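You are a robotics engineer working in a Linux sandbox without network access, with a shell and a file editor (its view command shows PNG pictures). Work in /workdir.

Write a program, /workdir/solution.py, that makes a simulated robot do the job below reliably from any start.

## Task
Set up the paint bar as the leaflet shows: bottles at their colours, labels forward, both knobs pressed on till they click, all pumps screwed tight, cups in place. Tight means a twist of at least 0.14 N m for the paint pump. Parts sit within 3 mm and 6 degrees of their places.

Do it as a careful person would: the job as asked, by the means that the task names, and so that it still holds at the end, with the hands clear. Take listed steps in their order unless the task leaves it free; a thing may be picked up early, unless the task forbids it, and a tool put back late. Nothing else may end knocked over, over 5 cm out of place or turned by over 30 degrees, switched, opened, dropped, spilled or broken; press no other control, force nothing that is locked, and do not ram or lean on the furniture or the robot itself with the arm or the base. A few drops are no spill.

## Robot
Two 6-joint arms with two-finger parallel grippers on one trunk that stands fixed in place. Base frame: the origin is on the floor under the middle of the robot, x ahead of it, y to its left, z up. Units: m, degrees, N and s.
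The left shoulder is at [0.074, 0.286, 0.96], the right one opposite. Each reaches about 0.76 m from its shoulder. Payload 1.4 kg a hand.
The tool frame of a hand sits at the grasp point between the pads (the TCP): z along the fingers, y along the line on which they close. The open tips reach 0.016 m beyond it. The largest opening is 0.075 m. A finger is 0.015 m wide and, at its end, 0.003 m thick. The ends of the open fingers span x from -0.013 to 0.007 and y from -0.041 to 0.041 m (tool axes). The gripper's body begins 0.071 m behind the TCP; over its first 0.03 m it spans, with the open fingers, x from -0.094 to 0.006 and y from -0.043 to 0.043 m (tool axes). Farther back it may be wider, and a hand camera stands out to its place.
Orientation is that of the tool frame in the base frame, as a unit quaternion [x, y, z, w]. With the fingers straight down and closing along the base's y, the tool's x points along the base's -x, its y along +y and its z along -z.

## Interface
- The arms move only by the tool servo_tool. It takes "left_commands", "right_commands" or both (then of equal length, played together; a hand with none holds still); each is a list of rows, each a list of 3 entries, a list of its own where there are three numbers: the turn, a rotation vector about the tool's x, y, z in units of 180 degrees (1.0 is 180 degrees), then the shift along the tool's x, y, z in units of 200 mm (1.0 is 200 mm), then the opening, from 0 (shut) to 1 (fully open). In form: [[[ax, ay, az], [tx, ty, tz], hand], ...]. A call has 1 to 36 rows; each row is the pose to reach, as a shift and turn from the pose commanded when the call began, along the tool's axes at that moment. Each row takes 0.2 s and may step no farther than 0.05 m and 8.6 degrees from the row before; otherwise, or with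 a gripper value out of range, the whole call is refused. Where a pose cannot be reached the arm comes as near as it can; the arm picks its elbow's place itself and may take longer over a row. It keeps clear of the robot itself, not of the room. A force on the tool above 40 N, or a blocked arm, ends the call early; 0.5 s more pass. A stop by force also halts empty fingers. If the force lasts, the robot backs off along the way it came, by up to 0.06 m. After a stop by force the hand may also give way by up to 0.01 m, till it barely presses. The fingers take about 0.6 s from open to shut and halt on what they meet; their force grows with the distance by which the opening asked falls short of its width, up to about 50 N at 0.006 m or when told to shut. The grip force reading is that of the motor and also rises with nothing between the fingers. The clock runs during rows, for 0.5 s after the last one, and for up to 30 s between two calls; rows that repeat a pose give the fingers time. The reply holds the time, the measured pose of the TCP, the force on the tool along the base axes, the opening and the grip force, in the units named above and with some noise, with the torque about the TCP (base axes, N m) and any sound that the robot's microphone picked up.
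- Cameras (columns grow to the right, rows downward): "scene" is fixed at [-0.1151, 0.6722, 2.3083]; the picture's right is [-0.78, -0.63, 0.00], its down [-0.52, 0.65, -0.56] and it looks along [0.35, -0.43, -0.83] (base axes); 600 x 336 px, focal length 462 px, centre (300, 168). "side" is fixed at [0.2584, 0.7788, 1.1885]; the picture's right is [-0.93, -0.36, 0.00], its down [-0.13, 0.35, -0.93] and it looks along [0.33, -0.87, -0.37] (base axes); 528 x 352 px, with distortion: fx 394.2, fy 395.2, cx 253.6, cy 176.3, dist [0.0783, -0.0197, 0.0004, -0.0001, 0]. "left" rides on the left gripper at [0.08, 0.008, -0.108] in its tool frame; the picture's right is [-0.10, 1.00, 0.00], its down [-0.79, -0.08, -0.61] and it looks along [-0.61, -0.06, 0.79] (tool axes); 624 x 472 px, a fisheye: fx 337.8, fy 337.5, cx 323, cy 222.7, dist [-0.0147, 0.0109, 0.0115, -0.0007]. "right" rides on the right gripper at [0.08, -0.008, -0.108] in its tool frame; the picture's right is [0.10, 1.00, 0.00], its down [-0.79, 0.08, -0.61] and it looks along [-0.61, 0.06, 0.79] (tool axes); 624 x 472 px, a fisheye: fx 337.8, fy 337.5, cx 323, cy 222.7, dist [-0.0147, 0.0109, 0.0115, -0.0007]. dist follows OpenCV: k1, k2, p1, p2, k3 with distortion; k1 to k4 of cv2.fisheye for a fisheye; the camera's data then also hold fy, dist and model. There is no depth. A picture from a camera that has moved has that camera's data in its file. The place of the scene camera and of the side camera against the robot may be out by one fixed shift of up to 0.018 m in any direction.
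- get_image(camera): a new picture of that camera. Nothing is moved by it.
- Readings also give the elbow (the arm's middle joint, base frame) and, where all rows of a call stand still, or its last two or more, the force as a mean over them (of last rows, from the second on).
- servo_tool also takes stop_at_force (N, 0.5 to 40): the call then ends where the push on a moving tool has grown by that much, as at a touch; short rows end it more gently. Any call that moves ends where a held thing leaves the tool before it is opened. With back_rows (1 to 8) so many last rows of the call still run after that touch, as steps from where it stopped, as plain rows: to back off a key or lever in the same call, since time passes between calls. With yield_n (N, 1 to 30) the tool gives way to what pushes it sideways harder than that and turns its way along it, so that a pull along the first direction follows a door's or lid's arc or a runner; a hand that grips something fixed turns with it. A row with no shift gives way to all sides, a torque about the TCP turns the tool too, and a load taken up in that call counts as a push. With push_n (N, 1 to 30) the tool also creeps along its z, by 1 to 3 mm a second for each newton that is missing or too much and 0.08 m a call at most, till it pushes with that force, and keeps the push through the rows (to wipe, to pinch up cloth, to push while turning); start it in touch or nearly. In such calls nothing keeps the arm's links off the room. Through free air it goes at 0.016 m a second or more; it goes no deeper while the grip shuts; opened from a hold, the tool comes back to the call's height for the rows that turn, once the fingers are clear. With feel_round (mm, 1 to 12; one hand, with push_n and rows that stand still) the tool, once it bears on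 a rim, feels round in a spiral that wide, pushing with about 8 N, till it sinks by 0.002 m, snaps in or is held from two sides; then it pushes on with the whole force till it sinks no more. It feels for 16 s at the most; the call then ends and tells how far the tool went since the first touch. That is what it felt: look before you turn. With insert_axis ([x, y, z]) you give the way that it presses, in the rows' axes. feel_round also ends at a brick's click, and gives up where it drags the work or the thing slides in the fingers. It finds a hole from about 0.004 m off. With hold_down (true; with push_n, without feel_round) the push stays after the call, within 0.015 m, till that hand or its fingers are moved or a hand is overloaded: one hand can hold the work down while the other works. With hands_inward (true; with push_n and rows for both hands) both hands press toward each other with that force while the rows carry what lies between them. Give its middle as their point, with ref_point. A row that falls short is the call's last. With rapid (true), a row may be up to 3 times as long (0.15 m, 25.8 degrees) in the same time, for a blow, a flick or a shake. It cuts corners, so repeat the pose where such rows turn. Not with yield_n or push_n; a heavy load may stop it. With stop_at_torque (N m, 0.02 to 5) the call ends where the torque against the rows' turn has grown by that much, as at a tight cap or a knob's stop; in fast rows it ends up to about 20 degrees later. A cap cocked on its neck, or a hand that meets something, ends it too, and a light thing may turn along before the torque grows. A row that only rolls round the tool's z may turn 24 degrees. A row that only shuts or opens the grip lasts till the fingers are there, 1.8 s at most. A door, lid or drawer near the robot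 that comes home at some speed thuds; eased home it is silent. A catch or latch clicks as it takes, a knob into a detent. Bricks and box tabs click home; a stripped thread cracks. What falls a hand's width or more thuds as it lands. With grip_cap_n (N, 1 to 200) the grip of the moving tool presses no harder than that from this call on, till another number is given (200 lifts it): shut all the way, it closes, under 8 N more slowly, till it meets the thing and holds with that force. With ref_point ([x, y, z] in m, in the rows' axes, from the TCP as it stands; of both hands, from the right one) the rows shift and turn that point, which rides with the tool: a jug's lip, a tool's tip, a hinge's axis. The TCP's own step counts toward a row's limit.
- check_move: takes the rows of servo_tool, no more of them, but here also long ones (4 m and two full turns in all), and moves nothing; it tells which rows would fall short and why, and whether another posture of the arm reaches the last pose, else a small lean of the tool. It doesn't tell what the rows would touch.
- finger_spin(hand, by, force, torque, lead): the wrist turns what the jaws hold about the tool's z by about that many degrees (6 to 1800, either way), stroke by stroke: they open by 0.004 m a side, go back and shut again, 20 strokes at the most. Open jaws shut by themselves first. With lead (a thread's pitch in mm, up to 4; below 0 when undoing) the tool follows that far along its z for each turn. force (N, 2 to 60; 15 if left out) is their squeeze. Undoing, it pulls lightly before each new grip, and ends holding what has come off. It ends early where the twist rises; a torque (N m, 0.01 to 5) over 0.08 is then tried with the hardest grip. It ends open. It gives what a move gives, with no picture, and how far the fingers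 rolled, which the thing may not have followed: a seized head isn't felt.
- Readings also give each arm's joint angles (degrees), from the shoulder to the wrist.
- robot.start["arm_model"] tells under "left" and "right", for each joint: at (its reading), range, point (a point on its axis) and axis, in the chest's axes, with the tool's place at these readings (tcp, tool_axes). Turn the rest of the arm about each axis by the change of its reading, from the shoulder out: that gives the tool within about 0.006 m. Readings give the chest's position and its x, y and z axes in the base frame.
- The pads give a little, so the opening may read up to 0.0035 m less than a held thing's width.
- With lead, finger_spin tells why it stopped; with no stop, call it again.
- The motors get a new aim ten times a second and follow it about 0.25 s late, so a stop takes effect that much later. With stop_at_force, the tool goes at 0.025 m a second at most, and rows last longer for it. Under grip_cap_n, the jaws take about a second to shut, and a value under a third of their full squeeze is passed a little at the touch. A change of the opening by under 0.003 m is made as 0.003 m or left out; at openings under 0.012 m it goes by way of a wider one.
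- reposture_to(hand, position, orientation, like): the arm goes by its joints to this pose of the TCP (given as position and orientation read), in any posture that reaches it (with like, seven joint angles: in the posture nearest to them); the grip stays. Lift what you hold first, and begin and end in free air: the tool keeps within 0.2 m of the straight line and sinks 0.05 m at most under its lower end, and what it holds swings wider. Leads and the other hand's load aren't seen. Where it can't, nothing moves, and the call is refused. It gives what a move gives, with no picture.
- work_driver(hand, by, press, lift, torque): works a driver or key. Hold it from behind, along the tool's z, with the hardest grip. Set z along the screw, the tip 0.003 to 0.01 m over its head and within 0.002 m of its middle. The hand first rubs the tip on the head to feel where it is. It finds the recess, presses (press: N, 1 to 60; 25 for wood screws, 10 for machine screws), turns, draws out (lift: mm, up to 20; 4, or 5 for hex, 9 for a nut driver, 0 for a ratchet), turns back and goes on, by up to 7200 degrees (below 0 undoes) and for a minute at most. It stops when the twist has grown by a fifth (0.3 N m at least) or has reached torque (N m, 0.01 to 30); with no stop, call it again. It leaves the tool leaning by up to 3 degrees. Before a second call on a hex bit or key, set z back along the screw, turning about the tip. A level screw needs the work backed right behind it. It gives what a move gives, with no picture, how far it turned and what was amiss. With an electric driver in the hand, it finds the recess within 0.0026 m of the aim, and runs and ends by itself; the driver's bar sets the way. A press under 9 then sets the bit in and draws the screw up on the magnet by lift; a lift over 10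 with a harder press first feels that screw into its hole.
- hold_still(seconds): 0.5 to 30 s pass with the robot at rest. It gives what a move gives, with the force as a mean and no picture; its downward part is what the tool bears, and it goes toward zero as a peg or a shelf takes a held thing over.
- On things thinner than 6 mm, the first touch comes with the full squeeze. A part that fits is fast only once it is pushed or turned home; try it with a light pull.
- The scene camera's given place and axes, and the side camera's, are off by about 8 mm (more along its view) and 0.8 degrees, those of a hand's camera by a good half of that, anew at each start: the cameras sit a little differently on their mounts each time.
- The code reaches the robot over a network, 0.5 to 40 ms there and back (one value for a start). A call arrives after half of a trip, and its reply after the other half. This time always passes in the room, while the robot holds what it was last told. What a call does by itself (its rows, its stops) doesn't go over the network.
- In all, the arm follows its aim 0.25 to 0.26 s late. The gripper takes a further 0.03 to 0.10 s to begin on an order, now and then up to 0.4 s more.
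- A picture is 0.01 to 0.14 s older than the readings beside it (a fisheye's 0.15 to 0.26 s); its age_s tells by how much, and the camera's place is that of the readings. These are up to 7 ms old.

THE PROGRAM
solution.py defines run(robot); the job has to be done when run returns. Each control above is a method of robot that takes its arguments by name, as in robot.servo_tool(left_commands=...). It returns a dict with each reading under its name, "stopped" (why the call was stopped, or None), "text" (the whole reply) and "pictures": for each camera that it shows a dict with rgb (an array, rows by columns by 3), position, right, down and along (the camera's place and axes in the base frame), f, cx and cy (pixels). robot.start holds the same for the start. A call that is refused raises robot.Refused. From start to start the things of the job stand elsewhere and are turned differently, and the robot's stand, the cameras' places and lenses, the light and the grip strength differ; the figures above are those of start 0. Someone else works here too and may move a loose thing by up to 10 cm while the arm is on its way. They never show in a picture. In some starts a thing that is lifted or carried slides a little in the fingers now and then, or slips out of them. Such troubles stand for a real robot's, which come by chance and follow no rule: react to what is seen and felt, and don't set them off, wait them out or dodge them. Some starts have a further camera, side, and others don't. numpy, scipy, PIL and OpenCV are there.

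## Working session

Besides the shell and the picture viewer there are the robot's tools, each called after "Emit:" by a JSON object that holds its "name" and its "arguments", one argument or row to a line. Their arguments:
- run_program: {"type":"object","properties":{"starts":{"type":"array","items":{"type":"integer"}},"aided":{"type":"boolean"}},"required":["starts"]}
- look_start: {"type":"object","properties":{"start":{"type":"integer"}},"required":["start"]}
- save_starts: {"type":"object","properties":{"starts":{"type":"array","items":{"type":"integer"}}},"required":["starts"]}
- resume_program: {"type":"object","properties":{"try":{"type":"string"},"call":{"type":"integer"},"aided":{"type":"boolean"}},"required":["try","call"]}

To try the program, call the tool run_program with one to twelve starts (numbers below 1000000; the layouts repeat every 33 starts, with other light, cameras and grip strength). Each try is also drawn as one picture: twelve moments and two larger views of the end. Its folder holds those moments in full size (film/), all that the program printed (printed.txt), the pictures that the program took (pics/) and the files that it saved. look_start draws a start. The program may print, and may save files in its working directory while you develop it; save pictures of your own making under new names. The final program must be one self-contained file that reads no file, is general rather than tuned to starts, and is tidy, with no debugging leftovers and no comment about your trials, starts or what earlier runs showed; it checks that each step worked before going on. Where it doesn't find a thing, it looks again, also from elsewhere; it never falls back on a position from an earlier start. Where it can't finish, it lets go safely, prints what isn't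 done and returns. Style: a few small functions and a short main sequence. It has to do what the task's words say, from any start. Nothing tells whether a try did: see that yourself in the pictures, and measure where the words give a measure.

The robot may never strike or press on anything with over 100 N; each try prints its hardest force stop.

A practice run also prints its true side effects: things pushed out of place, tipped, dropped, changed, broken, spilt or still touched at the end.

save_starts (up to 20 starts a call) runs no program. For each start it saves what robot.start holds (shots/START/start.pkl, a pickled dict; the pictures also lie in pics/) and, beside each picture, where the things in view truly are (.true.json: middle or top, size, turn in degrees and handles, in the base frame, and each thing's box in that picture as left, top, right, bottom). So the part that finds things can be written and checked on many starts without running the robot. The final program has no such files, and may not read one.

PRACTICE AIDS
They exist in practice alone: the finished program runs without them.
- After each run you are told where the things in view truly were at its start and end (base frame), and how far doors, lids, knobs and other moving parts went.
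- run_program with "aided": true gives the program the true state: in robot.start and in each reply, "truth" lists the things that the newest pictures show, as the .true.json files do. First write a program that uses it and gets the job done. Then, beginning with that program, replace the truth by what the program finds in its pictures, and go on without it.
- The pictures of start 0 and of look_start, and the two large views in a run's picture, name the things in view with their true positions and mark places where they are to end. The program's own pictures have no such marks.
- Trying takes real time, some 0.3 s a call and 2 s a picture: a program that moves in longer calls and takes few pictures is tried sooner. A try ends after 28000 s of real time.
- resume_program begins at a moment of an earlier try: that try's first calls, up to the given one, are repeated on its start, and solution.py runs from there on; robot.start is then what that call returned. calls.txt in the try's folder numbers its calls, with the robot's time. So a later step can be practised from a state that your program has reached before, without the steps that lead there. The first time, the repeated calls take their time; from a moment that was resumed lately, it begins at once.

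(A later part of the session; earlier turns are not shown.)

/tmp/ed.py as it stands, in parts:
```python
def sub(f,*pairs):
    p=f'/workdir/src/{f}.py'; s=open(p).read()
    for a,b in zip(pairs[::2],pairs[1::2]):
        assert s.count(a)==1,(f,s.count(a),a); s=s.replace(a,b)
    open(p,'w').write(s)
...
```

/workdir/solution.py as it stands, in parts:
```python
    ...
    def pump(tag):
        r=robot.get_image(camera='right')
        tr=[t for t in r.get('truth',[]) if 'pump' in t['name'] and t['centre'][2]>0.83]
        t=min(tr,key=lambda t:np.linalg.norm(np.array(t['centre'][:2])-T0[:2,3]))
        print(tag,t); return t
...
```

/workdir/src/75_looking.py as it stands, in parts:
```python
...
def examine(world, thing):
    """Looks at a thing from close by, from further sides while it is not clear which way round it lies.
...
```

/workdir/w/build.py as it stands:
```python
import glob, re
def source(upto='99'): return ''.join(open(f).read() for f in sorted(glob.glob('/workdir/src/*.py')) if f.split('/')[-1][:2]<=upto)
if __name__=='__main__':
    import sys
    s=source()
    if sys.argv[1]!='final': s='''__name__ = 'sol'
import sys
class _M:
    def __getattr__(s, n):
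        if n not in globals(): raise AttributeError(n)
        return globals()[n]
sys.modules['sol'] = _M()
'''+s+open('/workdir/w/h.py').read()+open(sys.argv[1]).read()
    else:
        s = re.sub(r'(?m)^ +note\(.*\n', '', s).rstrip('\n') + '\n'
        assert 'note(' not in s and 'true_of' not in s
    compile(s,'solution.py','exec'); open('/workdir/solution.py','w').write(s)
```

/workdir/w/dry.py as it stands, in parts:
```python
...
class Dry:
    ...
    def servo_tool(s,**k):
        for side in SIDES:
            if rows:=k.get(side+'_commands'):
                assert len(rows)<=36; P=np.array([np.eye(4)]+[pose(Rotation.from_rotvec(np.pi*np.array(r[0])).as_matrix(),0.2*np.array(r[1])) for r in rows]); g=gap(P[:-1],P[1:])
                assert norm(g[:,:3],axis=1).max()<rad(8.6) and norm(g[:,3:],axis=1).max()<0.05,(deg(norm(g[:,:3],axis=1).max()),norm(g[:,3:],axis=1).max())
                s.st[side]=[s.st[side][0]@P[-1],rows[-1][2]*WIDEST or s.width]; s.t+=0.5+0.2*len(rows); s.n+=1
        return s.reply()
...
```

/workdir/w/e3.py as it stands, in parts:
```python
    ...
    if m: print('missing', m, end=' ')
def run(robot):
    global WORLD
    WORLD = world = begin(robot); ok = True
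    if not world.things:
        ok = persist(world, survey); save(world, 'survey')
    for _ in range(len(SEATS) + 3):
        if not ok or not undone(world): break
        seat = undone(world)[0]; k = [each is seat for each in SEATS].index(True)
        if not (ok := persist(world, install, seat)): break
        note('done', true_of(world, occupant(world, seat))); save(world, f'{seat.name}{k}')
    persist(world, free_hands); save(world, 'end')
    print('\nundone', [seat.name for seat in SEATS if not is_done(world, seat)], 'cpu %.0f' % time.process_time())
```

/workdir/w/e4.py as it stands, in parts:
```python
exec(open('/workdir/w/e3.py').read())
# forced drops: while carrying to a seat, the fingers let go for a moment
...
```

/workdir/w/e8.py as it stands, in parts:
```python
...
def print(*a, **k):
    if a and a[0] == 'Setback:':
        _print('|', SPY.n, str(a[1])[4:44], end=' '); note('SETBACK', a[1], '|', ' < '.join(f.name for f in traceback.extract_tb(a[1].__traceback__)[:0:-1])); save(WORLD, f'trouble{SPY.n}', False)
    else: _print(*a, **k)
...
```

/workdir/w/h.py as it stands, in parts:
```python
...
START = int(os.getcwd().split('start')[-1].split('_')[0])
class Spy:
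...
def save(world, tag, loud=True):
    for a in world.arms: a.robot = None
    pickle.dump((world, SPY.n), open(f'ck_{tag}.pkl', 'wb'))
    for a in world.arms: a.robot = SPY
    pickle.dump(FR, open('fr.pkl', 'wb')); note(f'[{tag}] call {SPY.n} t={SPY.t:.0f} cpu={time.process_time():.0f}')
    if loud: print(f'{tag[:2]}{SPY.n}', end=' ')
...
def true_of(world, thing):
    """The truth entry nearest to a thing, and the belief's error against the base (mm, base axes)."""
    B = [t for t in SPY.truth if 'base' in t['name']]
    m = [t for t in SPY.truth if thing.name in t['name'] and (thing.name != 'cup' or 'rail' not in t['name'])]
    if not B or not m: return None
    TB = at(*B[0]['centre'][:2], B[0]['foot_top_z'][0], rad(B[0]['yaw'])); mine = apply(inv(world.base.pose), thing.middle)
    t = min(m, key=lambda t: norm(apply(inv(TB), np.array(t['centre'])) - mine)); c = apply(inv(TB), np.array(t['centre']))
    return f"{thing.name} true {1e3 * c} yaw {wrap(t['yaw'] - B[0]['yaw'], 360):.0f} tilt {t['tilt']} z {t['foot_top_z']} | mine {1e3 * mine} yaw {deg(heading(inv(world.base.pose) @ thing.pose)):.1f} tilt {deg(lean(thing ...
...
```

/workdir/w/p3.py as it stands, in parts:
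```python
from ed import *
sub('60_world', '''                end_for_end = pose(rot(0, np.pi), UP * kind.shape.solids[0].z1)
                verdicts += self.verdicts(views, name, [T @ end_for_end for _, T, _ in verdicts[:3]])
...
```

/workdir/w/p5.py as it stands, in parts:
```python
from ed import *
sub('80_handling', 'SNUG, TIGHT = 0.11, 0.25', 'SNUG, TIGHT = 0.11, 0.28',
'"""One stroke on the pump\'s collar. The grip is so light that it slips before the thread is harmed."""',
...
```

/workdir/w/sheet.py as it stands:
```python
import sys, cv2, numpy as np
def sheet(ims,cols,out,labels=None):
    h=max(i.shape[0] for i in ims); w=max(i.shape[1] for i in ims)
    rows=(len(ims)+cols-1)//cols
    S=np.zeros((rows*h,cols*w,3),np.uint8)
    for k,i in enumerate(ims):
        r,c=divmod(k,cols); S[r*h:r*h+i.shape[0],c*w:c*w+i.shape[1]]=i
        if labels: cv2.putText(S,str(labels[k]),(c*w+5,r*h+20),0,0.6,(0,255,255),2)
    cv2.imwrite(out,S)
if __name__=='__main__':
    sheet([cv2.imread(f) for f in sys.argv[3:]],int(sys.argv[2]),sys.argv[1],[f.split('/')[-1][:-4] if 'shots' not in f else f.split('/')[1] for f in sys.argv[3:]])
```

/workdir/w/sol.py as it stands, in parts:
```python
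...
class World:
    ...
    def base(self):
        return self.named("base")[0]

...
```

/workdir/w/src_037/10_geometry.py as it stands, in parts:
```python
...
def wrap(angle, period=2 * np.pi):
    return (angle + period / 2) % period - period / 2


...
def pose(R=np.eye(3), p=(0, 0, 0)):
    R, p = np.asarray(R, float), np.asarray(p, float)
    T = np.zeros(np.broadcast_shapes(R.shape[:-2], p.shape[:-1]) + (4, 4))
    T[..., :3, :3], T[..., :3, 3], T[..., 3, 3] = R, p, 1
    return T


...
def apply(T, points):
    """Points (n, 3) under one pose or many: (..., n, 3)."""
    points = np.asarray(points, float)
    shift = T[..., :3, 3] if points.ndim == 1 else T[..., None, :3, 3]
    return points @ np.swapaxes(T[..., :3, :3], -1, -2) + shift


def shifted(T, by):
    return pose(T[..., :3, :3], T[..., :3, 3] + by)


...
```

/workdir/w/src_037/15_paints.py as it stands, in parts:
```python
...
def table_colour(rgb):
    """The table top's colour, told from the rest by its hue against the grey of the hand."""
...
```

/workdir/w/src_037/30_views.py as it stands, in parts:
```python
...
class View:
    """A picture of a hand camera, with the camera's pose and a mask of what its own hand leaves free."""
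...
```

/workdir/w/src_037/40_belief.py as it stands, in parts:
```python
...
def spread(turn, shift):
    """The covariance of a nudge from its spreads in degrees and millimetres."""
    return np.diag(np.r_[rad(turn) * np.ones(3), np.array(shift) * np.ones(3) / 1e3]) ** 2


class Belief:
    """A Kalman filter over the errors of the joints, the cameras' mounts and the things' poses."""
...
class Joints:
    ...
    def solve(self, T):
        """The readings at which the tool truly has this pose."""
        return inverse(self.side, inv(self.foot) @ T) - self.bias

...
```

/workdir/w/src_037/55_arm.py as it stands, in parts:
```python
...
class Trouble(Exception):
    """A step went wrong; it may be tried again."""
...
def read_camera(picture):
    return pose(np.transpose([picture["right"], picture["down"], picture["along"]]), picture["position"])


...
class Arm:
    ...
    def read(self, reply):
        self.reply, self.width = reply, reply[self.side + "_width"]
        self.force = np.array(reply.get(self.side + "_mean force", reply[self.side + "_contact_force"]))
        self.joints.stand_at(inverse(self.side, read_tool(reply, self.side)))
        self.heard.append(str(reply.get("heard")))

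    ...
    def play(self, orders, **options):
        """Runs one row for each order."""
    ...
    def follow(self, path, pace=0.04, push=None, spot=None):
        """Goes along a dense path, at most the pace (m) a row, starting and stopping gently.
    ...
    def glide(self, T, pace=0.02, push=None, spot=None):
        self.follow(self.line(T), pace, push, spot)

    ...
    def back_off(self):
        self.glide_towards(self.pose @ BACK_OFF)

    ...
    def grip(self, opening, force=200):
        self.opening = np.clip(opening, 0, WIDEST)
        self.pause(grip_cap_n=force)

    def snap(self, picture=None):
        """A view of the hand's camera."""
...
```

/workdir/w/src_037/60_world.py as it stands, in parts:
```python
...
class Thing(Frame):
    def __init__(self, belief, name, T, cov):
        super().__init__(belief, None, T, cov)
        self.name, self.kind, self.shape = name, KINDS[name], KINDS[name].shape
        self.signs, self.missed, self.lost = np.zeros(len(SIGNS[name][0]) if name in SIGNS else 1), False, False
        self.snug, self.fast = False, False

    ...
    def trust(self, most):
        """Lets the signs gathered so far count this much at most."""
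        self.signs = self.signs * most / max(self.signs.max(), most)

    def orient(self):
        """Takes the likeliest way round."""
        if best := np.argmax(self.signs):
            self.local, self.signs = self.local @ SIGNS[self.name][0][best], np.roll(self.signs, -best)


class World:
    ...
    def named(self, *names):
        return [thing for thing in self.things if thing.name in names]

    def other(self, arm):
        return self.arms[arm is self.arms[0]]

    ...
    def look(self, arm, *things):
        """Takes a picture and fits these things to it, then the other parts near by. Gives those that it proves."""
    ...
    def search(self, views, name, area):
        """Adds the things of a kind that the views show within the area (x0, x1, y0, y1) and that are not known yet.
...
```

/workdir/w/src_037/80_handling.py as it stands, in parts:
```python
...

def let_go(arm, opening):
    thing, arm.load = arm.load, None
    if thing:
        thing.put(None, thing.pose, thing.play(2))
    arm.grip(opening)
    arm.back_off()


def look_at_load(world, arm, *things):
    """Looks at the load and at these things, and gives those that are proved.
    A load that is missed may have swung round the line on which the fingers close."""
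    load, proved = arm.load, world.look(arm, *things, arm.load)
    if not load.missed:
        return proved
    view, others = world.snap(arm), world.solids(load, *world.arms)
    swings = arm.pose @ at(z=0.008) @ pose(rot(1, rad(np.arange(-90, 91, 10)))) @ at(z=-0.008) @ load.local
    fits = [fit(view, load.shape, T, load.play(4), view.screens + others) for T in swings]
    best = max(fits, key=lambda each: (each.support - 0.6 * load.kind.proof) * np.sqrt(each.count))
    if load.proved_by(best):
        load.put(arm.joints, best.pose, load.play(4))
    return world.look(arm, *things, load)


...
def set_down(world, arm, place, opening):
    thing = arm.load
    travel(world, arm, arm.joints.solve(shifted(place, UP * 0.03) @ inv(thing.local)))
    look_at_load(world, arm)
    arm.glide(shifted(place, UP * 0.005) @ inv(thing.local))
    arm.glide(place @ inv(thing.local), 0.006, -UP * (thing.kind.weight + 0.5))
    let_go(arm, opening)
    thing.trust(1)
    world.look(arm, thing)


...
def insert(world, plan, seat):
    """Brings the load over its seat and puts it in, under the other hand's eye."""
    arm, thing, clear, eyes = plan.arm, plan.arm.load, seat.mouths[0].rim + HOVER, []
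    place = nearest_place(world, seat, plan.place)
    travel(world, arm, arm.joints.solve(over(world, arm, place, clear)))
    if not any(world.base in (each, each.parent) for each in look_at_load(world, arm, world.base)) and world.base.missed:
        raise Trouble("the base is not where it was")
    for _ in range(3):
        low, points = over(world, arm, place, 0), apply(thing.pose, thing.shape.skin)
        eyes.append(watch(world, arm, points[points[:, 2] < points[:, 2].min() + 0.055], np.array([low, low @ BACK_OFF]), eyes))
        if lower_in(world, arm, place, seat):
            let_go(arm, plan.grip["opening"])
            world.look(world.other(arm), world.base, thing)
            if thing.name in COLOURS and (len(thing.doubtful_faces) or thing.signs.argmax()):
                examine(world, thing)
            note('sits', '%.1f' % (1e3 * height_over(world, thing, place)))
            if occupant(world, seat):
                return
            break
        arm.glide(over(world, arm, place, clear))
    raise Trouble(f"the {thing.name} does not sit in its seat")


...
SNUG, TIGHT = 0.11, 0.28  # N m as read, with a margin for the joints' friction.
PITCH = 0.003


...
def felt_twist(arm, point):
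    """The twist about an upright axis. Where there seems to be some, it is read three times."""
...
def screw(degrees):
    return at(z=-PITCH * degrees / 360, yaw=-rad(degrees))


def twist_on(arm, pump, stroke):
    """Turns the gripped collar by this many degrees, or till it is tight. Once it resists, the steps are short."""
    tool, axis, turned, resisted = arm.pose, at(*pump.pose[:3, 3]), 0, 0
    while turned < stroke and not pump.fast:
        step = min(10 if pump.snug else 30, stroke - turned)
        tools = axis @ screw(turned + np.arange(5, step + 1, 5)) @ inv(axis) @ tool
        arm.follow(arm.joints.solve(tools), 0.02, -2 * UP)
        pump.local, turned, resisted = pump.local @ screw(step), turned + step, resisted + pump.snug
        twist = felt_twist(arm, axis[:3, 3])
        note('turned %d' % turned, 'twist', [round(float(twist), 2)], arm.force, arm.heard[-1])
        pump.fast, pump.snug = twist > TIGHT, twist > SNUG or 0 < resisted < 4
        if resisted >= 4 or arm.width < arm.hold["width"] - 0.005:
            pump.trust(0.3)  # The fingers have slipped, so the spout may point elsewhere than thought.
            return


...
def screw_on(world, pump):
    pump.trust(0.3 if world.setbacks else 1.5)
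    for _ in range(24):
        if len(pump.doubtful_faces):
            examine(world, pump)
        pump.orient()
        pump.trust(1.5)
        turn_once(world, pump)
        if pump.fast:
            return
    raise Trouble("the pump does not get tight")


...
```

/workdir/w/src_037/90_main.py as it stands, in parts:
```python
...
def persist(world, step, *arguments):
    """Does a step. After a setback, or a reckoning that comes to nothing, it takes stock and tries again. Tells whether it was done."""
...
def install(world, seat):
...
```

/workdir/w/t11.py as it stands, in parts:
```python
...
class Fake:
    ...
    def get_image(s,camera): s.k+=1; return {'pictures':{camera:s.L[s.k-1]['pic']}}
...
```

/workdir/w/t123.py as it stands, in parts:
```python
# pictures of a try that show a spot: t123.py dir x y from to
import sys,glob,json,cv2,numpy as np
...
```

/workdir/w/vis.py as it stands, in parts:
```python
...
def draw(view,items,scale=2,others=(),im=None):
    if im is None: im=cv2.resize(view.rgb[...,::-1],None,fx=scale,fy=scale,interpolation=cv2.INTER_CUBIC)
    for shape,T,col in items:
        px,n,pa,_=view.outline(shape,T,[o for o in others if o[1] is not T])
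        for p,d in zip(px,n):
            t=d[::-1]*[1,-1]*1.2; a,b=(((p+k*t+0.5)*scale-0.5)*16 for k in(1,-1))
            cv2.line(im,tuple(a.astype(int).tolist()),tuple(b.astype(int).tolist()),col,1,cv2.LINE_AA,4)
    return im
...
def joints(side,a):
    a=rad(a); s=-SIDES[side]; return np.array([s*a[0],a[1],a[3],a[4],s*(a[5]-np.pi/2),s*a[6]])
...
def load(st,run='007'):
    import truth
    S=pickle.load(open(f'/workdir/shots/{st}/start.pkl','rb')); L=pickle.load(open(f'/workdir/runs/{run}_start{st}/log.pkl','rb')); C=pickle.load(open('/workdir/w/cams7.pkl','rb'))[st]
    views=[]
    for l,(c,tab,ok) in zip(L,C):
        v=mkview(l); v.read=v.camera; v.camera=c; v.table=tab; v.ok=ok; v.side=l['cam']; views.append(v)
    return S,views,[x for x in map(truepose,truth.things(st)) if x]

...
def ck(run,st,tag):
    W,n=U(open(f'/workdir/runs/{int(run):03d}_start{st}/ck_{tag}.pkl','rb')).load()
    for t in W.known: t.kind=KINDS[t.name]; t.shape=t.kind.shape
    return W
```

```bash
cd /workdir/w; cat vis.py | head -60; cat > t124.py <<'E'
# the hanging rail of 037/151: fits at rest and on the hand
from vis import *
import json
d='/workdir/runs/037_start151/pics/'
W=ck(32,130,'survey')
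TAB=np.median([table_colour(cv2.imread(d+f)[...,::-1]) for f in sorted([x for x in os.listdir(d) if x.endswith('left.png')],key=lambda x:int(x.split('_')[0]))[:9]],0)
def view(n,w):
    p=json.load(open(d+'%03d_left.json'%n)); p['rgb']=cv2.imread(d+'%03d_left.png'%n)[...,::-1]
    v=View(p,w,W.arms[0].mount); v.camera=read_camera(p); v.table=TAB; return v
a,b=view(81,0.005),view(88,0.02)
best=None
for dx in np.arange(0.44,0.52,0.01):
  for y in (0.38,0.39,0.40):
    f=fit(a,RAIL,at(dx,y,0.77),spread(3,8))
    if best is None or f.support*f.count>best.support*best.count: best=f
P=fit(a,RAIL,best.pose,spread(1,2)); print('p81',P.support,P.count,P.pose[:3,3]); P=P.pose
t=Thing(Belief(),'rail',P,spread(1,1))
ims=[draw(a,[(RAIL,P,(0,0,255))],1)]
for drop in (0.027,0.03):
    rest=shifted(P,-UP*drop)
    for slip in (0,3,10):
        f=fit(b,RAIL,rest,t.play(2)+t.play(slip)+spread(0.3,1)); print('rest',drop,slip,'%.2f/%d'%(f.support,f.count),1e3*gap(rest,f.pose)[3:])
ims.append(draw(b,[(RAIL,f.pose,(0,0,255))],1))
tool=lambda v:v.camera@inv(W.arms[0].mount)
held=inv(tool(a))@P
for way in (1,0,-1):
    T=tool(b)@at(y=way*0.007)@held; f=fit(b,RAIL,T,spread(2,3)); print('hand',way,'%.2f/%d'%(f.support,f.count),1e3*gap(T,f.pose)[3:])
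T=tool(b)@held; f=fit(b,RAIL,T,spread(2,7)); print('hand wide','%.2f/%d'%(f.support,f.count),1e3*gap(T,f.pose)[3:])
ims.append(draw(b,[(RAIL,f.pose,(0,0,255))],1))
cv2.imwrite('a.png',np.hstack(ims))
E
python t124.py; python - <<'E'
import glob,re
# looks right after the rail was let go
for f in sorted(glob.glob('/workdir/runs/03[012]_start*/log.txt')):
    L=open(f,errors='ignore').read().split('\n'); st=0; out=[]
    for l in L:
        if l.startswith('#  take'): st=1 if 'take rail' in l else 0; w=l.split()[-3]
        if st==1 and 'grip_cap_n' in l and float(re.search(r' w=([\d.]+)',l)[1])>float(w)+8: st=2
        if st==2 and l.startswith('#  look'):
            m=re.search(r'rai (\S+)',l); out.append(w+':'+l.split()[3]+' '+(m[1] if m else '-')); st=0
    print(f.split('/')[3][4:],out,end='; ')
E
```

```text
import sys,pickle,os
os.environ.setdefault('OMP_NUM_THREADS','1')
sys.path.insert(0,'/workdir/w')
import build; exec(build.source())
from sheet import sheet
np.set_printoptions(suppress=True,linewidth=170,precision=2)
def picpose(p): return pose(np.array([p['right'],p['down'],p['along']]).T,p['position'])
def toolpose(r,s): return pose(Rotation.from_quat(r[s+'_orientation']).as_matrix(),r[s+'_position'])
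def draw(view,items,scale=2,others=(),im=None):
    if im is None: im=cv2.resize(view.rgb[...,::-1],None,fx=scale,fy=scale,interpolation=cv2.INTER_CUBIC)
    for shape,T,col in items:
        px,n,pa,_=view.outline(shape,T,[o for o in others if o[1] is not T])
        for p,d in zip(px,n):
            t=d[::-1]*[1,-1]*1.2; a,b=(((p+k*t+0.5)*scale-0.5)*16 for k in(1,-1))
            cv2.line(im,tuple(a.astype(int).tolist()),tuple(b.astype(int).tolist()),col,1,cv2.LINE_AA,4)
    return im
def tablecolour(rgb):
    x=rgb.reshape(-1,3)[::7].astype(float)+1; c=np.log(x); a=c[:,0]-c[:,1]; b=c[:,2]-c[:,1]
    g=np.log(rgb[395:465,260:360].reshape(-1,3).mean(0)+1); a0,b0=g[0]-g[1],g[2]-g[1]
    m=(abs(a-a0+0.11)<0.06)&(abs(b-b0+0.03)<0.08)&(x[:,1]>70)
    return np.median(x[m],0)
def truepose(t):
    n=t['name']; y=rad(t['yaw']); c=t['centre']
    if 'base' in n: return BASE,at(c[0],c[1],0.74,y)
    if 'bottle' in n and t['tilt']==0: return BOTTLES[n.split()[0]],at(c[0],c[1],c[2]-0.068,y)
    if 'rail' in n: return RAIL,at(c[0],c[1],c[2]-0.008,y)
    if 'plate' in n: return PLATE,at(c[0],c[1],c[2]-0.004,y)
    if 'cup' in n: return CUP,at(c[0],c[1],c[2]-0.016,y)
def skew(v): return np.cross(np.eye(3),v)
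def camdoubt(v,T,a=0.05,d=0.012):
    G=np.eye(6); G[3:,:3]=-skew(T[:3,3]-v.camera[:3,3]); return G@np.diag([a]*3+[d]*3)**2@G.T+np.diag([0.01]*3+[0.002]*3)**2
def mkview(l):
    s=l['cam']; v=View(l['pic'],l['r'][s+'_width'],inv(toolpose(l['r'],s))@picpose(l['pic'])); v.camera=picpose(l['pic']); v.table=tablecolour(v.rgb); return v
def refine(make,p0,obs,fixed=(),it=4,sig=2.0,prior=None):
    """obs: list of [view,T,others]; shape parameters (mm) with every view's pose free"""
    names=[k for k in p0 if k not in fixed]; p=dict(p0)
    for _ in range(it):
        S=make(**p); A=np.eye(len(names))/sig**2; b=np.array([p0[k]-p[k] for k in names])/sig**2; rs=[]
        Ss=[make(**{**p,k:p[k]+1e-3}) for k in names]
        for o in obs:
            v,T,oth=o; D=np.diag(prior or [0.01]*3+[0.002]*3)**2; f=fit(v,S,T,D,oth); o[1]=T=f.pose
            px,n,pa,J=v.outline(S,T,oth)
            if len(px)<20: continue
            off,m=v.edges_near(px,n,pa,3); w=m*np.exp(-off**2/2/0.9**2); k=w.argmax(1); r=off[np.arange(len(k)),k]; w=w.max(1)
            Q=[]
            for S2 in Ss:
                p2=v.outline(S2,T,oth)[0]
                if len(p2)!=len(px): break
                Q.append(((p2-px)*n).sum(1)/1e-3)
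            else:
                Q=np.array(Q).T; N=np.linalg.inv(J.T*w@J+np.linalg.inv(D)); Qp=Q-J@N@(J.T*w@Q); A+=Q.T*w@Qp; b+=Qp.T@(w*r); rs.append((w@r**2,w.sum(),len(w)))
        d=np.linalg.solve(A,b)
        for k,x in zip(names,d): p[k]+=x
    rs=np.sum(rs,0); print('rms %.2f support %.2f'%(np.sqrt(rs[0]/rs[1]),rs[1]/rs[2]),' '.join('%s=%.2f(%.2f)'%(k,p[k],e) for k,e in zip(names,np.sqrt(np.diag(np.linalg.inv(A))))))
    return p
def joints(side,a):
    a=rad(a); s=-SIDES[side]; return np.array([s*a[0],a[1],a[3],a[4],s*(a[5]-np.pi/2),s*a[6]])
def gravity(side,q,load=0):
    A,P,T=chain(side,q); tau=np.zeros((len(q),6))
    for j,m,c in [(1,1.4,(P[:,1]+P[:,2])/2),(2,1.0,(P[:,2]+P[:,3])/2),(3,.45,(P[:,3]+P[:,4])/2),(4,.35,P[:,4]),(5,.75,(T@[-.04,0,-.1,1])[:,:3]),(5,load,T[:,:3,3])]:
p81 0.5725674842098096 56 [0.48 0.4  0.76]
rest 0.027 0 0.07/111 [-0.31 -6.1  -0.01]
rest 0.027 3 0.07/111 [-0.19 -6.3  -0.1 ]
rest 0.027 10 0.15/105 [ -2.14 -14.11   0.08]
rest 0.03 0 0.03/113 [0.29 0.05 0.01]
rest 0.03 3 0.07/111 [ 0.45 -6.09  0.12]
rest 0.03 10 0.14/106 [ -1.27 -14.38   0.93]
hand 1 0.10/83 [ 1.05 -6.64  1.36]
hand 0 0.52/78 [-0.29 -7.07 -0.06]
hand -1 0.52/77 [-0.02 -0.18  0.1 ]
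hand wide 0.52/77 [-0.22 -7.15 -0.13]
start110 ['32:l 0.66/155(2)']; start111 ['32:l 0.62/165(1)']; start112 ['6:l 0.64/82(1)']; start113 ['32:l 0.63/155(0)']; start114 ['32:l 0.61/167(1)']; start115 []; start116 ['6:l 0.65/88(1)']; start117 ['6:l 0.64/105(0)', '32:l 0.60/167(2)']; start118 ['6:l 0.62/98(2)', '6:l 0.54/105(1)']; start119 ['6:l 0.68/90(1)']; start120 ['6:l 0.66/93(1)']; start121 ['6:l 0.67/93(1)']; start122 ['32:l 0.58/164(1)']; start123 ['6:l 0.67/96(1)']; start124 ['6:l 0.65/72(1)']; start125 ['6:l 0.66/87(1)', '32:l 0.62/167(0)']; start126 ['6:l 0.64/97(1)', '6:l 0.61/65(1)']; start127 ['6:l 0.58/90(2)', '32:l 0.62/164(1)']; start128 ['6:l 0.67/80(1)']; start129 ['6:l 0.66/90(1)']; start130 ['32:l 0.61/154(0)', '6:l 0.64/69(0)']; start131 ['32:l 0.65/165(1)']; start132 ['6:l 0.67/92(1)']; start133 ['46:l 0.56/106(3)', '6:l 0.55/84(1)']; start134 ['32:l 0.58/147(0)', '6:r 0.62/88(1)']; start135 ['6:l 0.56/96(3)', '6:l 0.65/85(1)']; start136 ['6:l 0.66/74(1)']; start137 ['32:l 0.65/154(1)']; start138 ['32:l 0.62/154(2)']; start139 ['6:l 0.63/86(1)', '6:l 0.58/69(0)']; 
```

```bash
cd /workdir/w; cat > t125.py <<'E'
from vis import *
for s in range(130,140):
    out=[]
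    for k in (7,8,9,10):
        try: W=ck(32,s,'pump%d'%k)
        except Exception as e: print(e); continue
        ps=sorted([p for p in W.named('pump') if p.parent is W.base],key=lambda p:p.local[0,3])
        out.append(' '.join('%d(%.1f%s)'%(wrap(10*p.signs.argmax(),360),p.signs.max(),'?' if len(p.doubtful_faces) else '') for p in ps))
    print(s,' | '.join(out))
E
python t125.py; grep -n "^def rate" -A32 ../src/70_planning.py
```

```text
130 10(3.0) | 10(7.5) 0(1.4) | 0(13.2) 10(5.1) 0(3.0) | 0(13.2) 10(10.3) 10(10.6) 0(1.5)
131 10(2.0) | 20(4.2) 0(2.4) | 20(5.7) 0(4.2) -10(1.9) | 20(5.7) 0(4.2) 0(2.5) 0(2.8)
132 0(1.7) | 0(10.3) 0(1.5) | 0(15.8) 10(4.7) 0(2.1) | 0(15.8) 10(5.5) 10(6.3) 0(2.0)
133 0(1.5) | 10(7.6) 0(1.1) | 10(8.9) 20(1.8) 0(1.1) | 10(8.9) 10(2.5) 0(2.6) 0(2.1)
134 0(1.4) | 0(5.1) 0(1.5) | 0(5.6) 0(3.4) 0(3.0) | 0(5.6) 0(4.3) 10(5.5) 0(1.9)
135 -10(2.1) | 0(5.5) 0(1.8) | 0(5.6) 20(5.1) 0(1.8) | 0(5.6) 20(5.1) -10(4.3) 0(3.1)
136 10(3.0) | 10(5.5) -10(1.6) | 10(8.2) 0(4.4) 0(1.4) | 10(8.2) 0(5.1) 0(3.6) 20(2.6)
137 10(1.5) | 10(3.3) 0(1.5) | 10(4.7) 0(0.6) 0(1.5) | 10(4.7) 20(0.5) 10(10.1) 0(2.0)
138 0(1.8) | 20(7.3) 10(1.7) | 20(7.3) 10(3.4) 0(2.0) | 20(7.3) 10(3.4) 0(6.7) 0(1.8)
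139 -10(2.0) | 10(5.9) 0(1.5) | 10(8.8) 10(3.9) 0(1.5) | 10(8.8) 10(5.5) 10(5.0) 0(1.5)
23:def rate(world, arm, thing, places, grips, lift, enough=150):
24-    """What it costs to take or put the thing at each place with each grip: (places, grips). The lift is a height or a shift.
25-    The likeliest grips are rated first, till enough good ones are found."""
26-    tools, solids, lift = places[:, None] @ grips["pose"], world.obstacles(thing, *world.arms), lift if np.ndim(lift) else UP * lift
27-    widths = np.stack([grips[key] for key in ("opening", "opening", "width", "width")], 1)
28-
29-    def postures(pairs):
30-        T = tools[tuple(pairs.T)]
31-        return arm.joints.solve(np.stack([T, T @ BACK_OFF, shifted(T, lift), shifted(T, lift / 2)], 1))
32-
33-    outermost = hand_balls(grips["opening"])[:, OUTERMOST]
34-    lowest = ((outermost[..., :3] * tools[..., None, 2, :3]).sum(-1) - outermost[..., 3]).min(-1) + tools[..., 2, 3]
35-    pairs = np.argwhere((lowest > TABLE) & (arm.joints.room(arm.joints.solve(tools)) > 0))
36-    qs, (strains, rated) = postures(pairs), np.full((2, len(places), len(grips)), np.inf)
37-    strains[tuple(pairs.T)] = strain(arm, qs).max(-1) + np.where(abs(qs - qs[:, :1]).max((-1, -2)) < 1, 0, np.inf)
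38-    pairs = np.stack(np.broadcast_arrays(np.arange(len(places)), np.argsort(strains + grips["cost"], 1).T), -1).reshape(-1, 2)
39-    pairs = pairs[np.isfinite(strains[tuple(pairs.T)])]
40-    for _ in range(20):
41-        part, pairs = np.split(pairs[(rated < 6).sum(1)[pairs[:, 0]] < max(enough / len(places), 4)], [300])
42-        if len(part):
43-            rated[tuple(part.T)] = strains[tuple(part.T)] + tightness(arm, solids, postures(part), widths[part[:, 1]]).max(-1)
44-    return rated
45-
46-
47-def pick_lift(thing):
48-    """The shift by which a thing is first raised: a pump that hangs or leans is drawn out along its tube."""
49-    if thing.name == "pump" and lean(thing.pose) < 1:
50-        return 0.125 * thing.pose[:3, 2]
51-    return UP * (0.01 if thing.name in ("pump", "knob") else 0.03)
52-
53-
54-def own_costs(world, grips):
55-    """After a setback chance has a say, so that the same grip is not tried over and over."""
```

```bash
cd /workdir/w; cat > /tmp/e.py <<'E'
from ed import *
sub('80_handling', '''def look_at_load(world, arm, *things):''', '''def release(world, arm, opening, eye, *things):
    """Lets go, and looks at these things through an arm's camera.
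    If the rail is not seen in its place, it clings to a finger in its well: the hand goes back and rocks it off."""
    load, tool = arm.load, arm.pose
    let_go(arm, opening)
    for swing in (6, 8, 10):
        if load in world.look(eye, *things) or load.name != "rail":
            return
        for angle in (0, swing, -swing, 0):
            arm.glide(tool @ pose(rot(1, rad(angle))), 0.01, -2 * UP)
        arm.back_off()


def look_at_load(world, arm, *things):''',
'''    let_go(arm, opening)
    thing.trust(1)
    world.look(arm, thing)
''', '''    thing.trust(1)
    release(world, arm, opening, arm, thing)
''',
'''            let_go(arm, plan.grip["opening"])
            world.look(world.other(arm), world.base, thing)
''', '''            release(world, arm, plan.grip["opening"], world.other(arm), world.base, thing)
''',
'''PITCH = 0.003
''', '''PITCH, THREAD = 0.003, 660  # A pump goes down this far with each turn, and takes more than so many degrees.
''',
'''    """Turns the gripped collar by this many degrees, or till it is tight. Once it resists, the steps are short."""
''', '''    """Turns the gripped collar by this many degrees, or till it is tight. Once it resists, the steps are short.
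    A twist that comes before the thread's end is no tightness: the hand turns back from what it has met."""
''',
'''        tools = axis @ screw(turned + np.arange(5, step + 1, 5)) @ inv(axis) @ tool
        arm.follow(arm.joints.solve(tools), 0.02, -2 * UP)
        pump.local, turned, resisted = pump.local @ screw(step), turned + step, resisted + pump.snug
        twist = felt_twist(arm, axis[:3, 3])
''', '''        path = arm.joints.solve(axis @ screw(turned + np.arange(0, step + 1, 5)) @ inv(axis) @ tool)
        pump.turned += step
        arm.follow(path[1:], 0.02, -2 * UP)
        if (twist := felt_twist(arm, axis[:3, 3])) > TIGHT and pump.turned < THREAD:
            arm.follow(path[-2::-1], 0.02, -2 * UP)
            raise Trouble("the pump resists before it is down")
        pump.local, turned, resisted = pump.local @ screw(step), turned + step, resisted + pump.snug
''',
'''    pump.trust(0.3 if world.setbacks else 1.5)
    for _ in range(24):
        if len(pump.doubtful_faces):
            examine(world, pump)
        pump.orient()
        pump.trust(1.5)
''', '''    """Turns the pump stroke by stroke till it is tight, minding where its spout and those of the others point."""
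    seated = [each for each in world.named("pump") if each.parent is world.base]
    for each in seated:
        each.trust(0.3 if world.setbacks else 1.5)
    for _ in range(24):
        for each in seated:
            if len(each.doubtful_faces):
                examine(world, each)
            each.orient()
        pump.trust(1.5)
''')
sub('60_world', 'self.snug, self.fast = False, False', 'self.turned, self.snug, self.fast = 0, False, False')
E
cp /tmp/e.py _e.py; python _e.py; rm _e.py; diff -r src_037 ../src | head -120; grep -n "def tightness" -A12 ../src/70_planning.py
cat > e9.py <<'E'
Thing.turned = 0
exec(open('/workdir/w/e3.py').read().split('def run(')[0])
def fresh(robot, n):
    global SPY, WORLD
    SPY = Spy(robot, n); SPY.start = dict(robot.start); SPY.start['pictures'] = {s: SPY.get_image(camera=s)['pictures'][s] for s in SIDES}
    WORLD = World(SPY); return WORLD
def add(world, name, T, cov, parent=None):
    t = Thing(world.belief, name, T, cov); t.put(parent, T, cov); world.known.append(t); return t
def run(robot):
    if START == 151:
        world = fresh(robot, 70); arm = world.arms[0]; arm.opening = 0; view = world.snap(arm)
        fits = [fit(view, RAIL, at(x, y, 0.74), spread(3, 8)) for x in np.arange(0.44, 0.52, 0.01) for y in (0.38, 0.39, 0.40)]
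        best = max(fits, key=lambda f: f.support * f.count); best = fit(view, RAIL, best.pose, spread(1, 2)); print(best.support, best.count)
        rail = add(world, 'rail', best.pose, spread(1, 1), arm.joints); arm.load = rail
        release(world, arm, 0.02, arm, rail); print('missed', rail.missed, SPY.n, [t for t in SPY.truth if 'rail' in t['name']])
        return
    world = fresh(robot, 900); arm = world.arms[1]; arm.opening = 0; arm.hold = WORKING_GRIPS['pump'][0]
    p = apply(arm.pose, (0, 0, 0.012)); dummy = Thing(world.belief, 'pump', at(*p), spread(1, 1)); dummy.turned = 120
    try: twist_on(arm, dummy, 90); print('no bind', dummy.fast)
    except Trouble as e: print('bind', e, dummy.turned)
    let_go(arm, 0.045)
    world.base = base = add(world, 'base', at(0.41, -0.031, TABLE, -np.pi / 2), spread((0.05, 0.05, 1), (2, 2, 0.1)))
    for k, seat in enumerate(SEATS[:10]):
        T = base.pose @ seat.poses[0]
        if k >= 7: T = at(*T[:3, 3] - UP * (0.006 if k < 9 else 0.001), rad((74, 34, 53)[k - 7] - 90 - 20 * (k < 9)))
        t = add(world, seat.name, T, spread((0.3, 0.3, 1), 0.6), base); t.fast = k < 9; t.signs[0] = 3
    t.turned = dummy.turned
    def again(world):
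        if not world.setbacks: raise Trouble('the pump resists before it is down')
        install(world, SEATS[9])
    print(persist(world, again), t.turned, t.fast, true_of(world, t))
    persist(world, free_hands); save(world, 'end')
E
python build.py e9.py
```

```text
diff -r src_037/60_world.py ../src/60_world.py
8c8
<         self.snug, self.fast = False, False
---
>         self.turned, self.snug, self.fast = 0, False, False
diff -r src_037/80_handling.py ../src/80_handling.py
51a52,64
> def release(world, arm, opening, eye, *things):
>     """Lets go, and looks at these things through an arm's camera.
>     If the rail is not seen in its place, it clings to a finger in its well: the hand goes back and rocks it off."""
>     load, tool = arm.load, arm.pose
>     let_go(arm, opening)
>     for swing in (6, 8, 10):
>         if load in world.look(eye, *things) or load.name != "rail":
>             return
>         for angle in (0, swing, -swing, 0):
>             arm.glide(tool @ pose(rot(1, rad(angle))), 0.01, -2 * UP)
>         arm.back_off()
> 
> 
87d99
<     let_go(arm, opening)
89c101
<     world.look(arm, thing)
---
>     release(world, arm, opening, arm, thing)
340,341c352
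<             let_go(arm, plan.grip["opening"])
<             world.look(world.other(arm), world.base, thing)
---
>             release(world, arm, plan.grip["opening"], world.other(arm), world.base, thing)
355c366
< PITCH = 0.003
---
> PITCH, THREAD = 0.003, 660  # A pump goes down this far with each turn, and takes more than so many degrees.
397c408,409
<     """Turns the gripped collar by this many degrees, or till it is tight. Once it resists, the steps are short."""
---
>     """Turns the gripped collar by this many degrees, or till it is tight. Once it resists, the steps are short.
>     A twist that comes before the thread's end is no tightness: the hand turns back from what it has met."""
401,402c413,418
<         tools = axis @ screw(turned + np.arange(5, step + 1, 5)) @ inv(axis) @ tool
<         arm.follow(arm.joints.solve(tools), 0.02, -2 * UP)
---
>         path = arm.joints.solve(axis @ screw(turned + np.arange(0, step + 1, 5)) @ inv(axis) @ tool)
>         pump.turned += step
>         arm.follow(path[1:], 0.02, -2 * UP)
>         if (twist := felt_twist(arm, axis[:3, 3])) > TIGHT and pump.turned < THREAD:
>             arm.follow(path[-2::-1], 0.02, -2 * UP)
>             raise Trouble("the pump resists before it is down")
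404d419
<         twist = felt_twist(arm, axis[:3, 3])
429c444,447
<     pump.trust(0.3 if world.setbacks else 1.5)
---
>     """Turns the pump stroke by stroke till it is tight, minding where its spout and those of the others point."""
>     seated = [each for each in world.named("pump") if each.parent is world.base]
>     for each in seated:
>         each.trust(0.3 if world.setbacks else 1.5)
431,433c449,452
<         if len(pump.doubtful_faces):
<             examine(world, pump)
<         pump.orient()
---
>         for each in seated:
>             if len(each.doubtful_faces):
>                 examine(world, each)
>             each.orient()
14:def tightness(arm, solids, qs, widths):
15-    """A cost for coming near the solids; the finger tips may come nearest. The narrowest ways are a last resort."""
16-    centres, radii = arm.balls(qs, widths)
17-    allowance = np.minimum(0.002 + 0.11 * norm(centres[..., :1, :] - centres, axis=-1), 0.018)
18-    allowance[..., len(FINGER_BALLS):2 * len(FINGER_BALLS)] = allowance[..., :len(FINGER_BALLS)]
19-    share = (clearance(solids, centres, radii) / allowance).min(-1)
20-    return np.where(share > 0.15, 1 / np.clip(share, 0.15, 2) + 5 * (share < 0.4), np.inf)
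21-
22-
23-def rate(world, arm, thing, places, grips, lift, enough=150):
24-    """What it costs to take or put the thing at each place with each grip: (places, grips). The lift is a height or a shift.
25-    The likeliest grips are rated first, till enough good ones are found."""
26-    tools, solids, lift = places[:, None] @ grips["pose"], world.obstacles(thing, *world.arms), lift if np.ndim(lift) else UP * lift
```

Emit:
{"name": "resume_program", "arguments": {
  "try": "037_start150",
  "call": 900,
  "aided": true
}}

```text
start 150: the program ran to its end; ended at 1551 s after 188 calls; force stops 0; side effects: none; picture: runs/040_start150/film.png
truly, at the start (base frame, m): paint bar base middle [0.444, -0.053, 0.816], turned -160.0 degrees; white paint bottle middle [0.576, 0.295, 0.814], turned 176.0 degrees; portion cup middle [0.42, 0.35, 0.762], turned 80.0 degrees; yellow paint bottle middle [0.485, 0.275, 0.814], turned -94.0 degrees; portion cup middle [0.41, 0.283, 0.762], turned -90.0 degrees; red paint bottle middle [0.575, 0.363, 0.814], turned -87.0 degrees; portion cup middle [0.34, 0.363, 0.762], turned -90.0 degrees; blue paint bottle middle [0.485, 0.363, 0.814], turned -96.0 degrees; portion cup middle [0.312, 0.262, 0.762], turned 22.0 degrees; neck plate middle [0.459, -0.247, 0.758], turned 3.0 degrees; cup rail middle [0.46, 0.187, 0.754], turned 0.0 degrees; paint pump middle [0.32, -0.389, 0.751], turned -77.0 degrees; paint pump middle [0.434, -0.411, 0.823], turned 3.0 degrees; paint pump middle [0.52, -0.443, 0.761], turned -152.0 degrees; paint pump middle [0.577, -0.33, 0.762], turned -142.0 degrees; post knob middle [0.311, -0.332, 0.755], turned -19.0 degrees
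truly, at the end (base frame, m): paint bar base middle [0.41, -0.031, 0.816], turned -90.0 degrees; white paint bottle middle [0.44, 0.068, 0.816], turned -91.0 degrees; portion cup middle [0.42, 0.35, 0.762], turned 80.0 degrees; yellow paint bottle middle [0.441, 0.002, 0.816], turned -88.0 degrees; portion cup middle [0.41, 0.283, 0.762], turned -90.0 degrees; red paint bottle middle [0.441, -0.064, 0.816], turned -91.0 degrees; portion cup middle [0.34, 0.363, 0.762], turned -90.0 degrees; blue paint bottle middle [0.442, -0.13, 0.816], turned -91.0 degrees; portion cup middle [0.312, 0.262, 0.762], turned 22.0 degrees; neck plate middle [0.442, -0.031, 0.861], turned 90.0 degrees; cup rail middle [0.46, 0.187, 0.754], turned 0.0 degrees; paint pump middle [0.442, -0.003, 0.843], turned 10.0 degrees; paint pump middle [0.445, 0.067, 0.842], turned 74.0 degrees; paint pump middle [0.442, -0.059, 0.842], turned 172.0 degrees; paint pump middle [0.577, -0.33, 0.762], turned -142.0 degrees; post knob middle [0.442, -0.174, 0.881], turned -124.0 degrees
bind the pump resists before it is down 150
| 908 pump resists before it is down True 760 True pump true [ 28.  32. 102.] yaw -98 tilt 0 z [0.771, 0.914] | mine [ 28.3  33.4 102.4] yaw 153.0 tilt 0.2
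en1088
```

Emit:
{"name": "resume_program", "arguments": {
  "try": "037_start151",
  "call": 70,
  "aided": true
}}

```text
start 151: the program ran to its end; ended at 115 s after 15 calls; force stops 0; side effects: none; picture: runs/041_start151/film.png
truly, at the start (base frame, m): paint bar base middle [0.502, -0.093, 0.816], turned 18.0 degrees; white paint bottle middle [0.625, 0.225, 0.814], turned -85.0 degrees; portion cup middle [0.448, 0.296, 0.762], turned 176.0 degrees; yellow paint bottle middle [0.535, 0.225, 0.814], turned -94.0 degrees; portion cup middle [0.46, 0.233, 0.762], turned -90.0 degrees; red paint bottle middle [0.625, 0.313, 0.814], turned -87.0 degrees; portion cup middle [0.39, 0.313, 0.762], turned -90.0 degrees; blue paint bottle middle [0.535, 0.313, 0.814], turned -96.0 degrees; portion cup middle [0.367, 0.228, 0.762], turned -169.0 degrees; neck plate middle [0.502, -0.32, 0.758], turned -2.0 degrees; cup rail middle [0.477, 0.117, 0.754], turned 21.0 degrees; paint pump middle [0.354, -0.551, 0.755], turned -104.0 degrees; paint pump middle [0.458, -0.419, 0.761], turned 70.0 degrees; paint pump middle [0.544, -0.443, 0.761], turned 2.0 degrees; paint pump middle [0.653, -0.445, 0.77], turned -92.0 degrees; post knob middle [0.394, -0.385, 0.761], turned -92.0 degrees
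truly, at the end (base frame, m): paint bar base middle [0.502, -0.093, 0.816], turned 18.0 degrees; white paint bottle middle [0.625, 0.225, 0.814], turned -85.0 degrees; portion cup middle [0.448, 0.296, 0.762], turned 176.0 degrees; yellow paint bottle middle [0.535, 0.225, 0.814], turned -94.0 degrees; portion cup middle [0.46, 0.233, 0.762], turned -90.0 degrees; red paint bottle middle [0.625, 0.313, 0.814], turned -87.0 degrees; portion cup middle [0.39, 0.313, 0.762], turned -90.0 degrees; blue paint bottle middle [0.535, 0.313, 0.814], turned -96.0 degrees; portion cup middle [0.367, 0.228, 0.762], turned -169.0 degrees; neck plate middle [0.502, -0.32, 0.758], turned -2.0 degrees; cup rail middle [0.483, 0.39, 0.748], turned -3.0 degrees; paint pump middle [0.354, -0.551, 0.755], turned -104.0 degrees; paint pump middle [0.458, -0.419, 0.761], turned 70.0 degrees; paint pump middle [0.544, -0.443, 0.761], turned 2.0 degrees; paint pump middle [0.653, -0.445, 0.77], turned -92.0 degrees; post knob middle [0.394, -0.385, 0.761], turned -92.0 degrees
0.5599131102826935 58
missed False 85 [{'name': 'cup rail', 'centre': [0.483, 0.39, 0.748], 'size': [0.26, 0.046, 0.016], 'yaw': -3.0, 'tilt': 0, 'foot_top_z': [0.74, 0.756]}]
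```

```bash
cd /workdir; grep -n "^#  \(turned\|stroke\|SETBACK\)" runs/040_start150/log.txt | cut -c1-200; sed -n 1,14p runs/040_start150/log.txt | cut -c1-220; cat > solution.py <<'E'
import numpy as np
from scipy.spatial.transform import Rotation as R
def T(r):
    M=np.eye(4); M[:3,:3]=R.from_quat(r['right_orientation']).as_matrix(); M[:3,3]=r['right_position']; return M
def run(robot):
    np.set_printoptions(suppress=True, precision=4, linewidth=200)
    s=robot.start; T0=T(s)
    def pump(tag):
        r=robot.get_image(camera='right')
        print(tag,[(t['name'][:3],t['yaw'],t['tilt']) for t in r.get('truth',[]) if ('pump' in t['name'] and t['centre'][2]>0.83) or 'yellow' in t['name']])
    pump('start'); p=T0[:3,3]+T0[:3,2]*0.012
    cur=T0
    for k,a in enumerate((20,5,5,5,5,-40)):
        D=np.eye(4); D[:3,:3]=R.from_rotvec([0,0,-np.radians(a)]).as_matrix(); D[:3,3]=p-D[:3,:3]@p
        new=D@cur; S=np.linalg.inv(cur)@new; cur=new
        rv=R.from_matrix(S[:3,:3]).as_rotvec()/np.pi; tt=S[:3,3]/0.2
        r=robot.servo_tool(right_commands=[[list(rv*f),list(tt*f),0] for f in list(np.linspace(0,1,abs(a)//4+2)[1:])+[1]])
        print(a, r['right_contact_force'], r['right_ft_torque'], end=' '); pump('')
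E
```

```text
9:#  SETBACK the pump resists before it is down | again
102:#  stroke right 18 w 32.0 25.7 pump true [ 37.  35. 107.] yaw 142 tilt 0 z [0.776, 0.919] | mine [ 37.2  35.3 107.5] yaw 53.0 tilt 0.2
104:#  turned 30 twist [0.02] [1.6 0.2 1.6] None
106:#  turned 60 twist [0.03] [1.4 0.6 1.8] None
108:#  turned 90 twist [0.08] [-0.4 -0.2  0.7] None
110:#  turned 120 twist [0.03] [ 0.1 -0.3  2.6] None
112:#  turned 150 twist [0.0] [-0.4 -1.1  0.1] None
114:#  turned 170 twist [0.07] [-0.6 -1.5  0.5] None
133:#  stroke left 10 w 31.6 25.6 pump true [ 31.  26. 106.] yaw -28 tilt 0 z [0.775, 0.918] | mine [ 30.8  25.5 105.9] yaw -117.0 tilt 0.2
135:#  turned 30 twist [0.04] [ 0.5 -0.4  0.9] None
137:#  turned 60 twist [0.04] [-3.   1.6  2. ] None
139:#  turned 90 twist [0.03] [-0.1  0.8  3.8] None
158:#  stroke right 14 w 31.8 26.3 pump true [ 28.  33. 106.] yaw -117 tilt 1 z [0.774, 0.917] | mine [ 28.8  34.1 105.3] yaw 143.0 tilt 0.1
160:#  turned 30 twist [0.06] [ 1.4 -0.3  3.8] None
162:#  turned 60 twist [0.02] [-0.3 -0.8  2.2] None
164:#  turned 90 twist [0.04] [-1.7 -1.8  1.6] None
166:#  turned 120 twist [0.06] [-0.6 -0.6  4.2] None
168:#  turned 130 twist [0.08] [-0.5 -0.8  2.2] None
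187:#  stroke right 18 w 32.0 25.0 pump true [ 37.  33. 104.] yaw 114 tilt 0 z [0.773, 0.916] | mine [ 39.   32.  104.3] yaw 13.0 tilt 0.1
189:#  turned 30 twist [0.01] [1.2 1.1 2.7] None
191:#  turned 60 twist [0.03] [0.9 0.6 1.7] None
193:#  turned 90 twist [0.05] [-0.5 -0.8  1.5] None
195:#  turned 120 twist [0.02] [-0.5 -1.7  1.1] None
197:#  turned 150 twist [0.03] [ 0.8 -1.3  0.5] None
199:#  turned 170 twist [0.06] [ 0.2 -2.1  1.6] None
215:#  stroke right 18 w 31.6 26.2 pump true [ 28.  28. 103.] yaw -56 tilt 0 z [0.771, 0.915] | mine [ 28.1  28.6 102.8] yaw -157.0 tilt 0.2
219:#  turned 30 twist [0.14] [ 1.5 -0.4  2.6] None
223:#  turned 40 twist [0.18] [-0.1 -0.8  1. ] None
227:#  turned 50 twist [0.49] [ 1.6 -1.   2.6] None
901 pic left
902 pic right
903 t=1266.3 servo_ r rows=10  p=[429.1 -46.2 896.3] F=[-3.3, -2.8, 5.4] M=[0.41, -0.47, 0.31] w=31.6   err=[-4.4  2.  -3.5] 0.6 P[-0. -0. -2.]
904 t=1267.0 servo_ r rows=1  p=[429.1 -46.2 896.3] F=[-1.9, -2.7, 4.9] M=[0.4, -0.4, 0.32] w=31.6  
905 t=1267.8 servo_ r rows=1  p=[429.  -46.2 896.3] F=[-2.9, -2.8, 4.2] M=[0.39, -0.45, 0.28] w=31.6  
906 t=1270.3 servo_ r rows=10  p=[432.6 -53.1 899.6] F=[-0.5, -0.6, 6.1] M=[0.03, -0.09, -0.05] w=31.6   err=[ 0.9 -1.6 -0.4] 1.2 P[-0. -0. -2.]
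907 t=1271.2 servo_ r rows=1 {'grip_cap_n': 200} p=[424.4 -53.1 890.3] F=[-0.8, 0.2, 0.7] M=[0.01, 0.0, 0.0] w=44.6  
908 t=1272.5 servo_ r rows=4  p=[396.4 -46.8 910.3] F=[0.0, 0.0, -0.1] M=[-0.01, 0.0, 0.0] w=44.6   err=[ -5.9   0.7 -12.9] 2.7 
#  SETBACK the pump resists before it is down | again
#  [trouble908] call 908 t=1272 cpu=2
909 t=1273.5 servo_ l rows=2  p=[ 265.   473.5 1031. ] F=[-0.8, -0.4, -1.1] M=[-0.01, -0.02, 0.03] w=75.0   err=[-1.8 -0.1  1. ] 0.3 
910 t=1274.6 servo_ r rows=3  p=[379.5 -59.2 951.8] F=[0.1, 0.8, -0.6] M=[0.02, 0.01, 0.02] w=44.6   err=[-0.9 -0.4  1.5] 0.2 
911 t=1278.6 servo_ r rows=17  p=[ 261.  -475.2 1031.9] F=[1.0, 0.0, 0.1] M=[-0.02, 0.0, 0.01] w=44.6   err=[-5.8 -1.6  1.9] 1.0 
912 t=1280.5 servo_ l rows=7  p=[372.7 377.6 998.2] F=[-0.5, -1.0, -1.0] M=[0.02, 0.02, -0.04] w=75.0   err=[-2.7 -0.6  1.6] 0.5 
```

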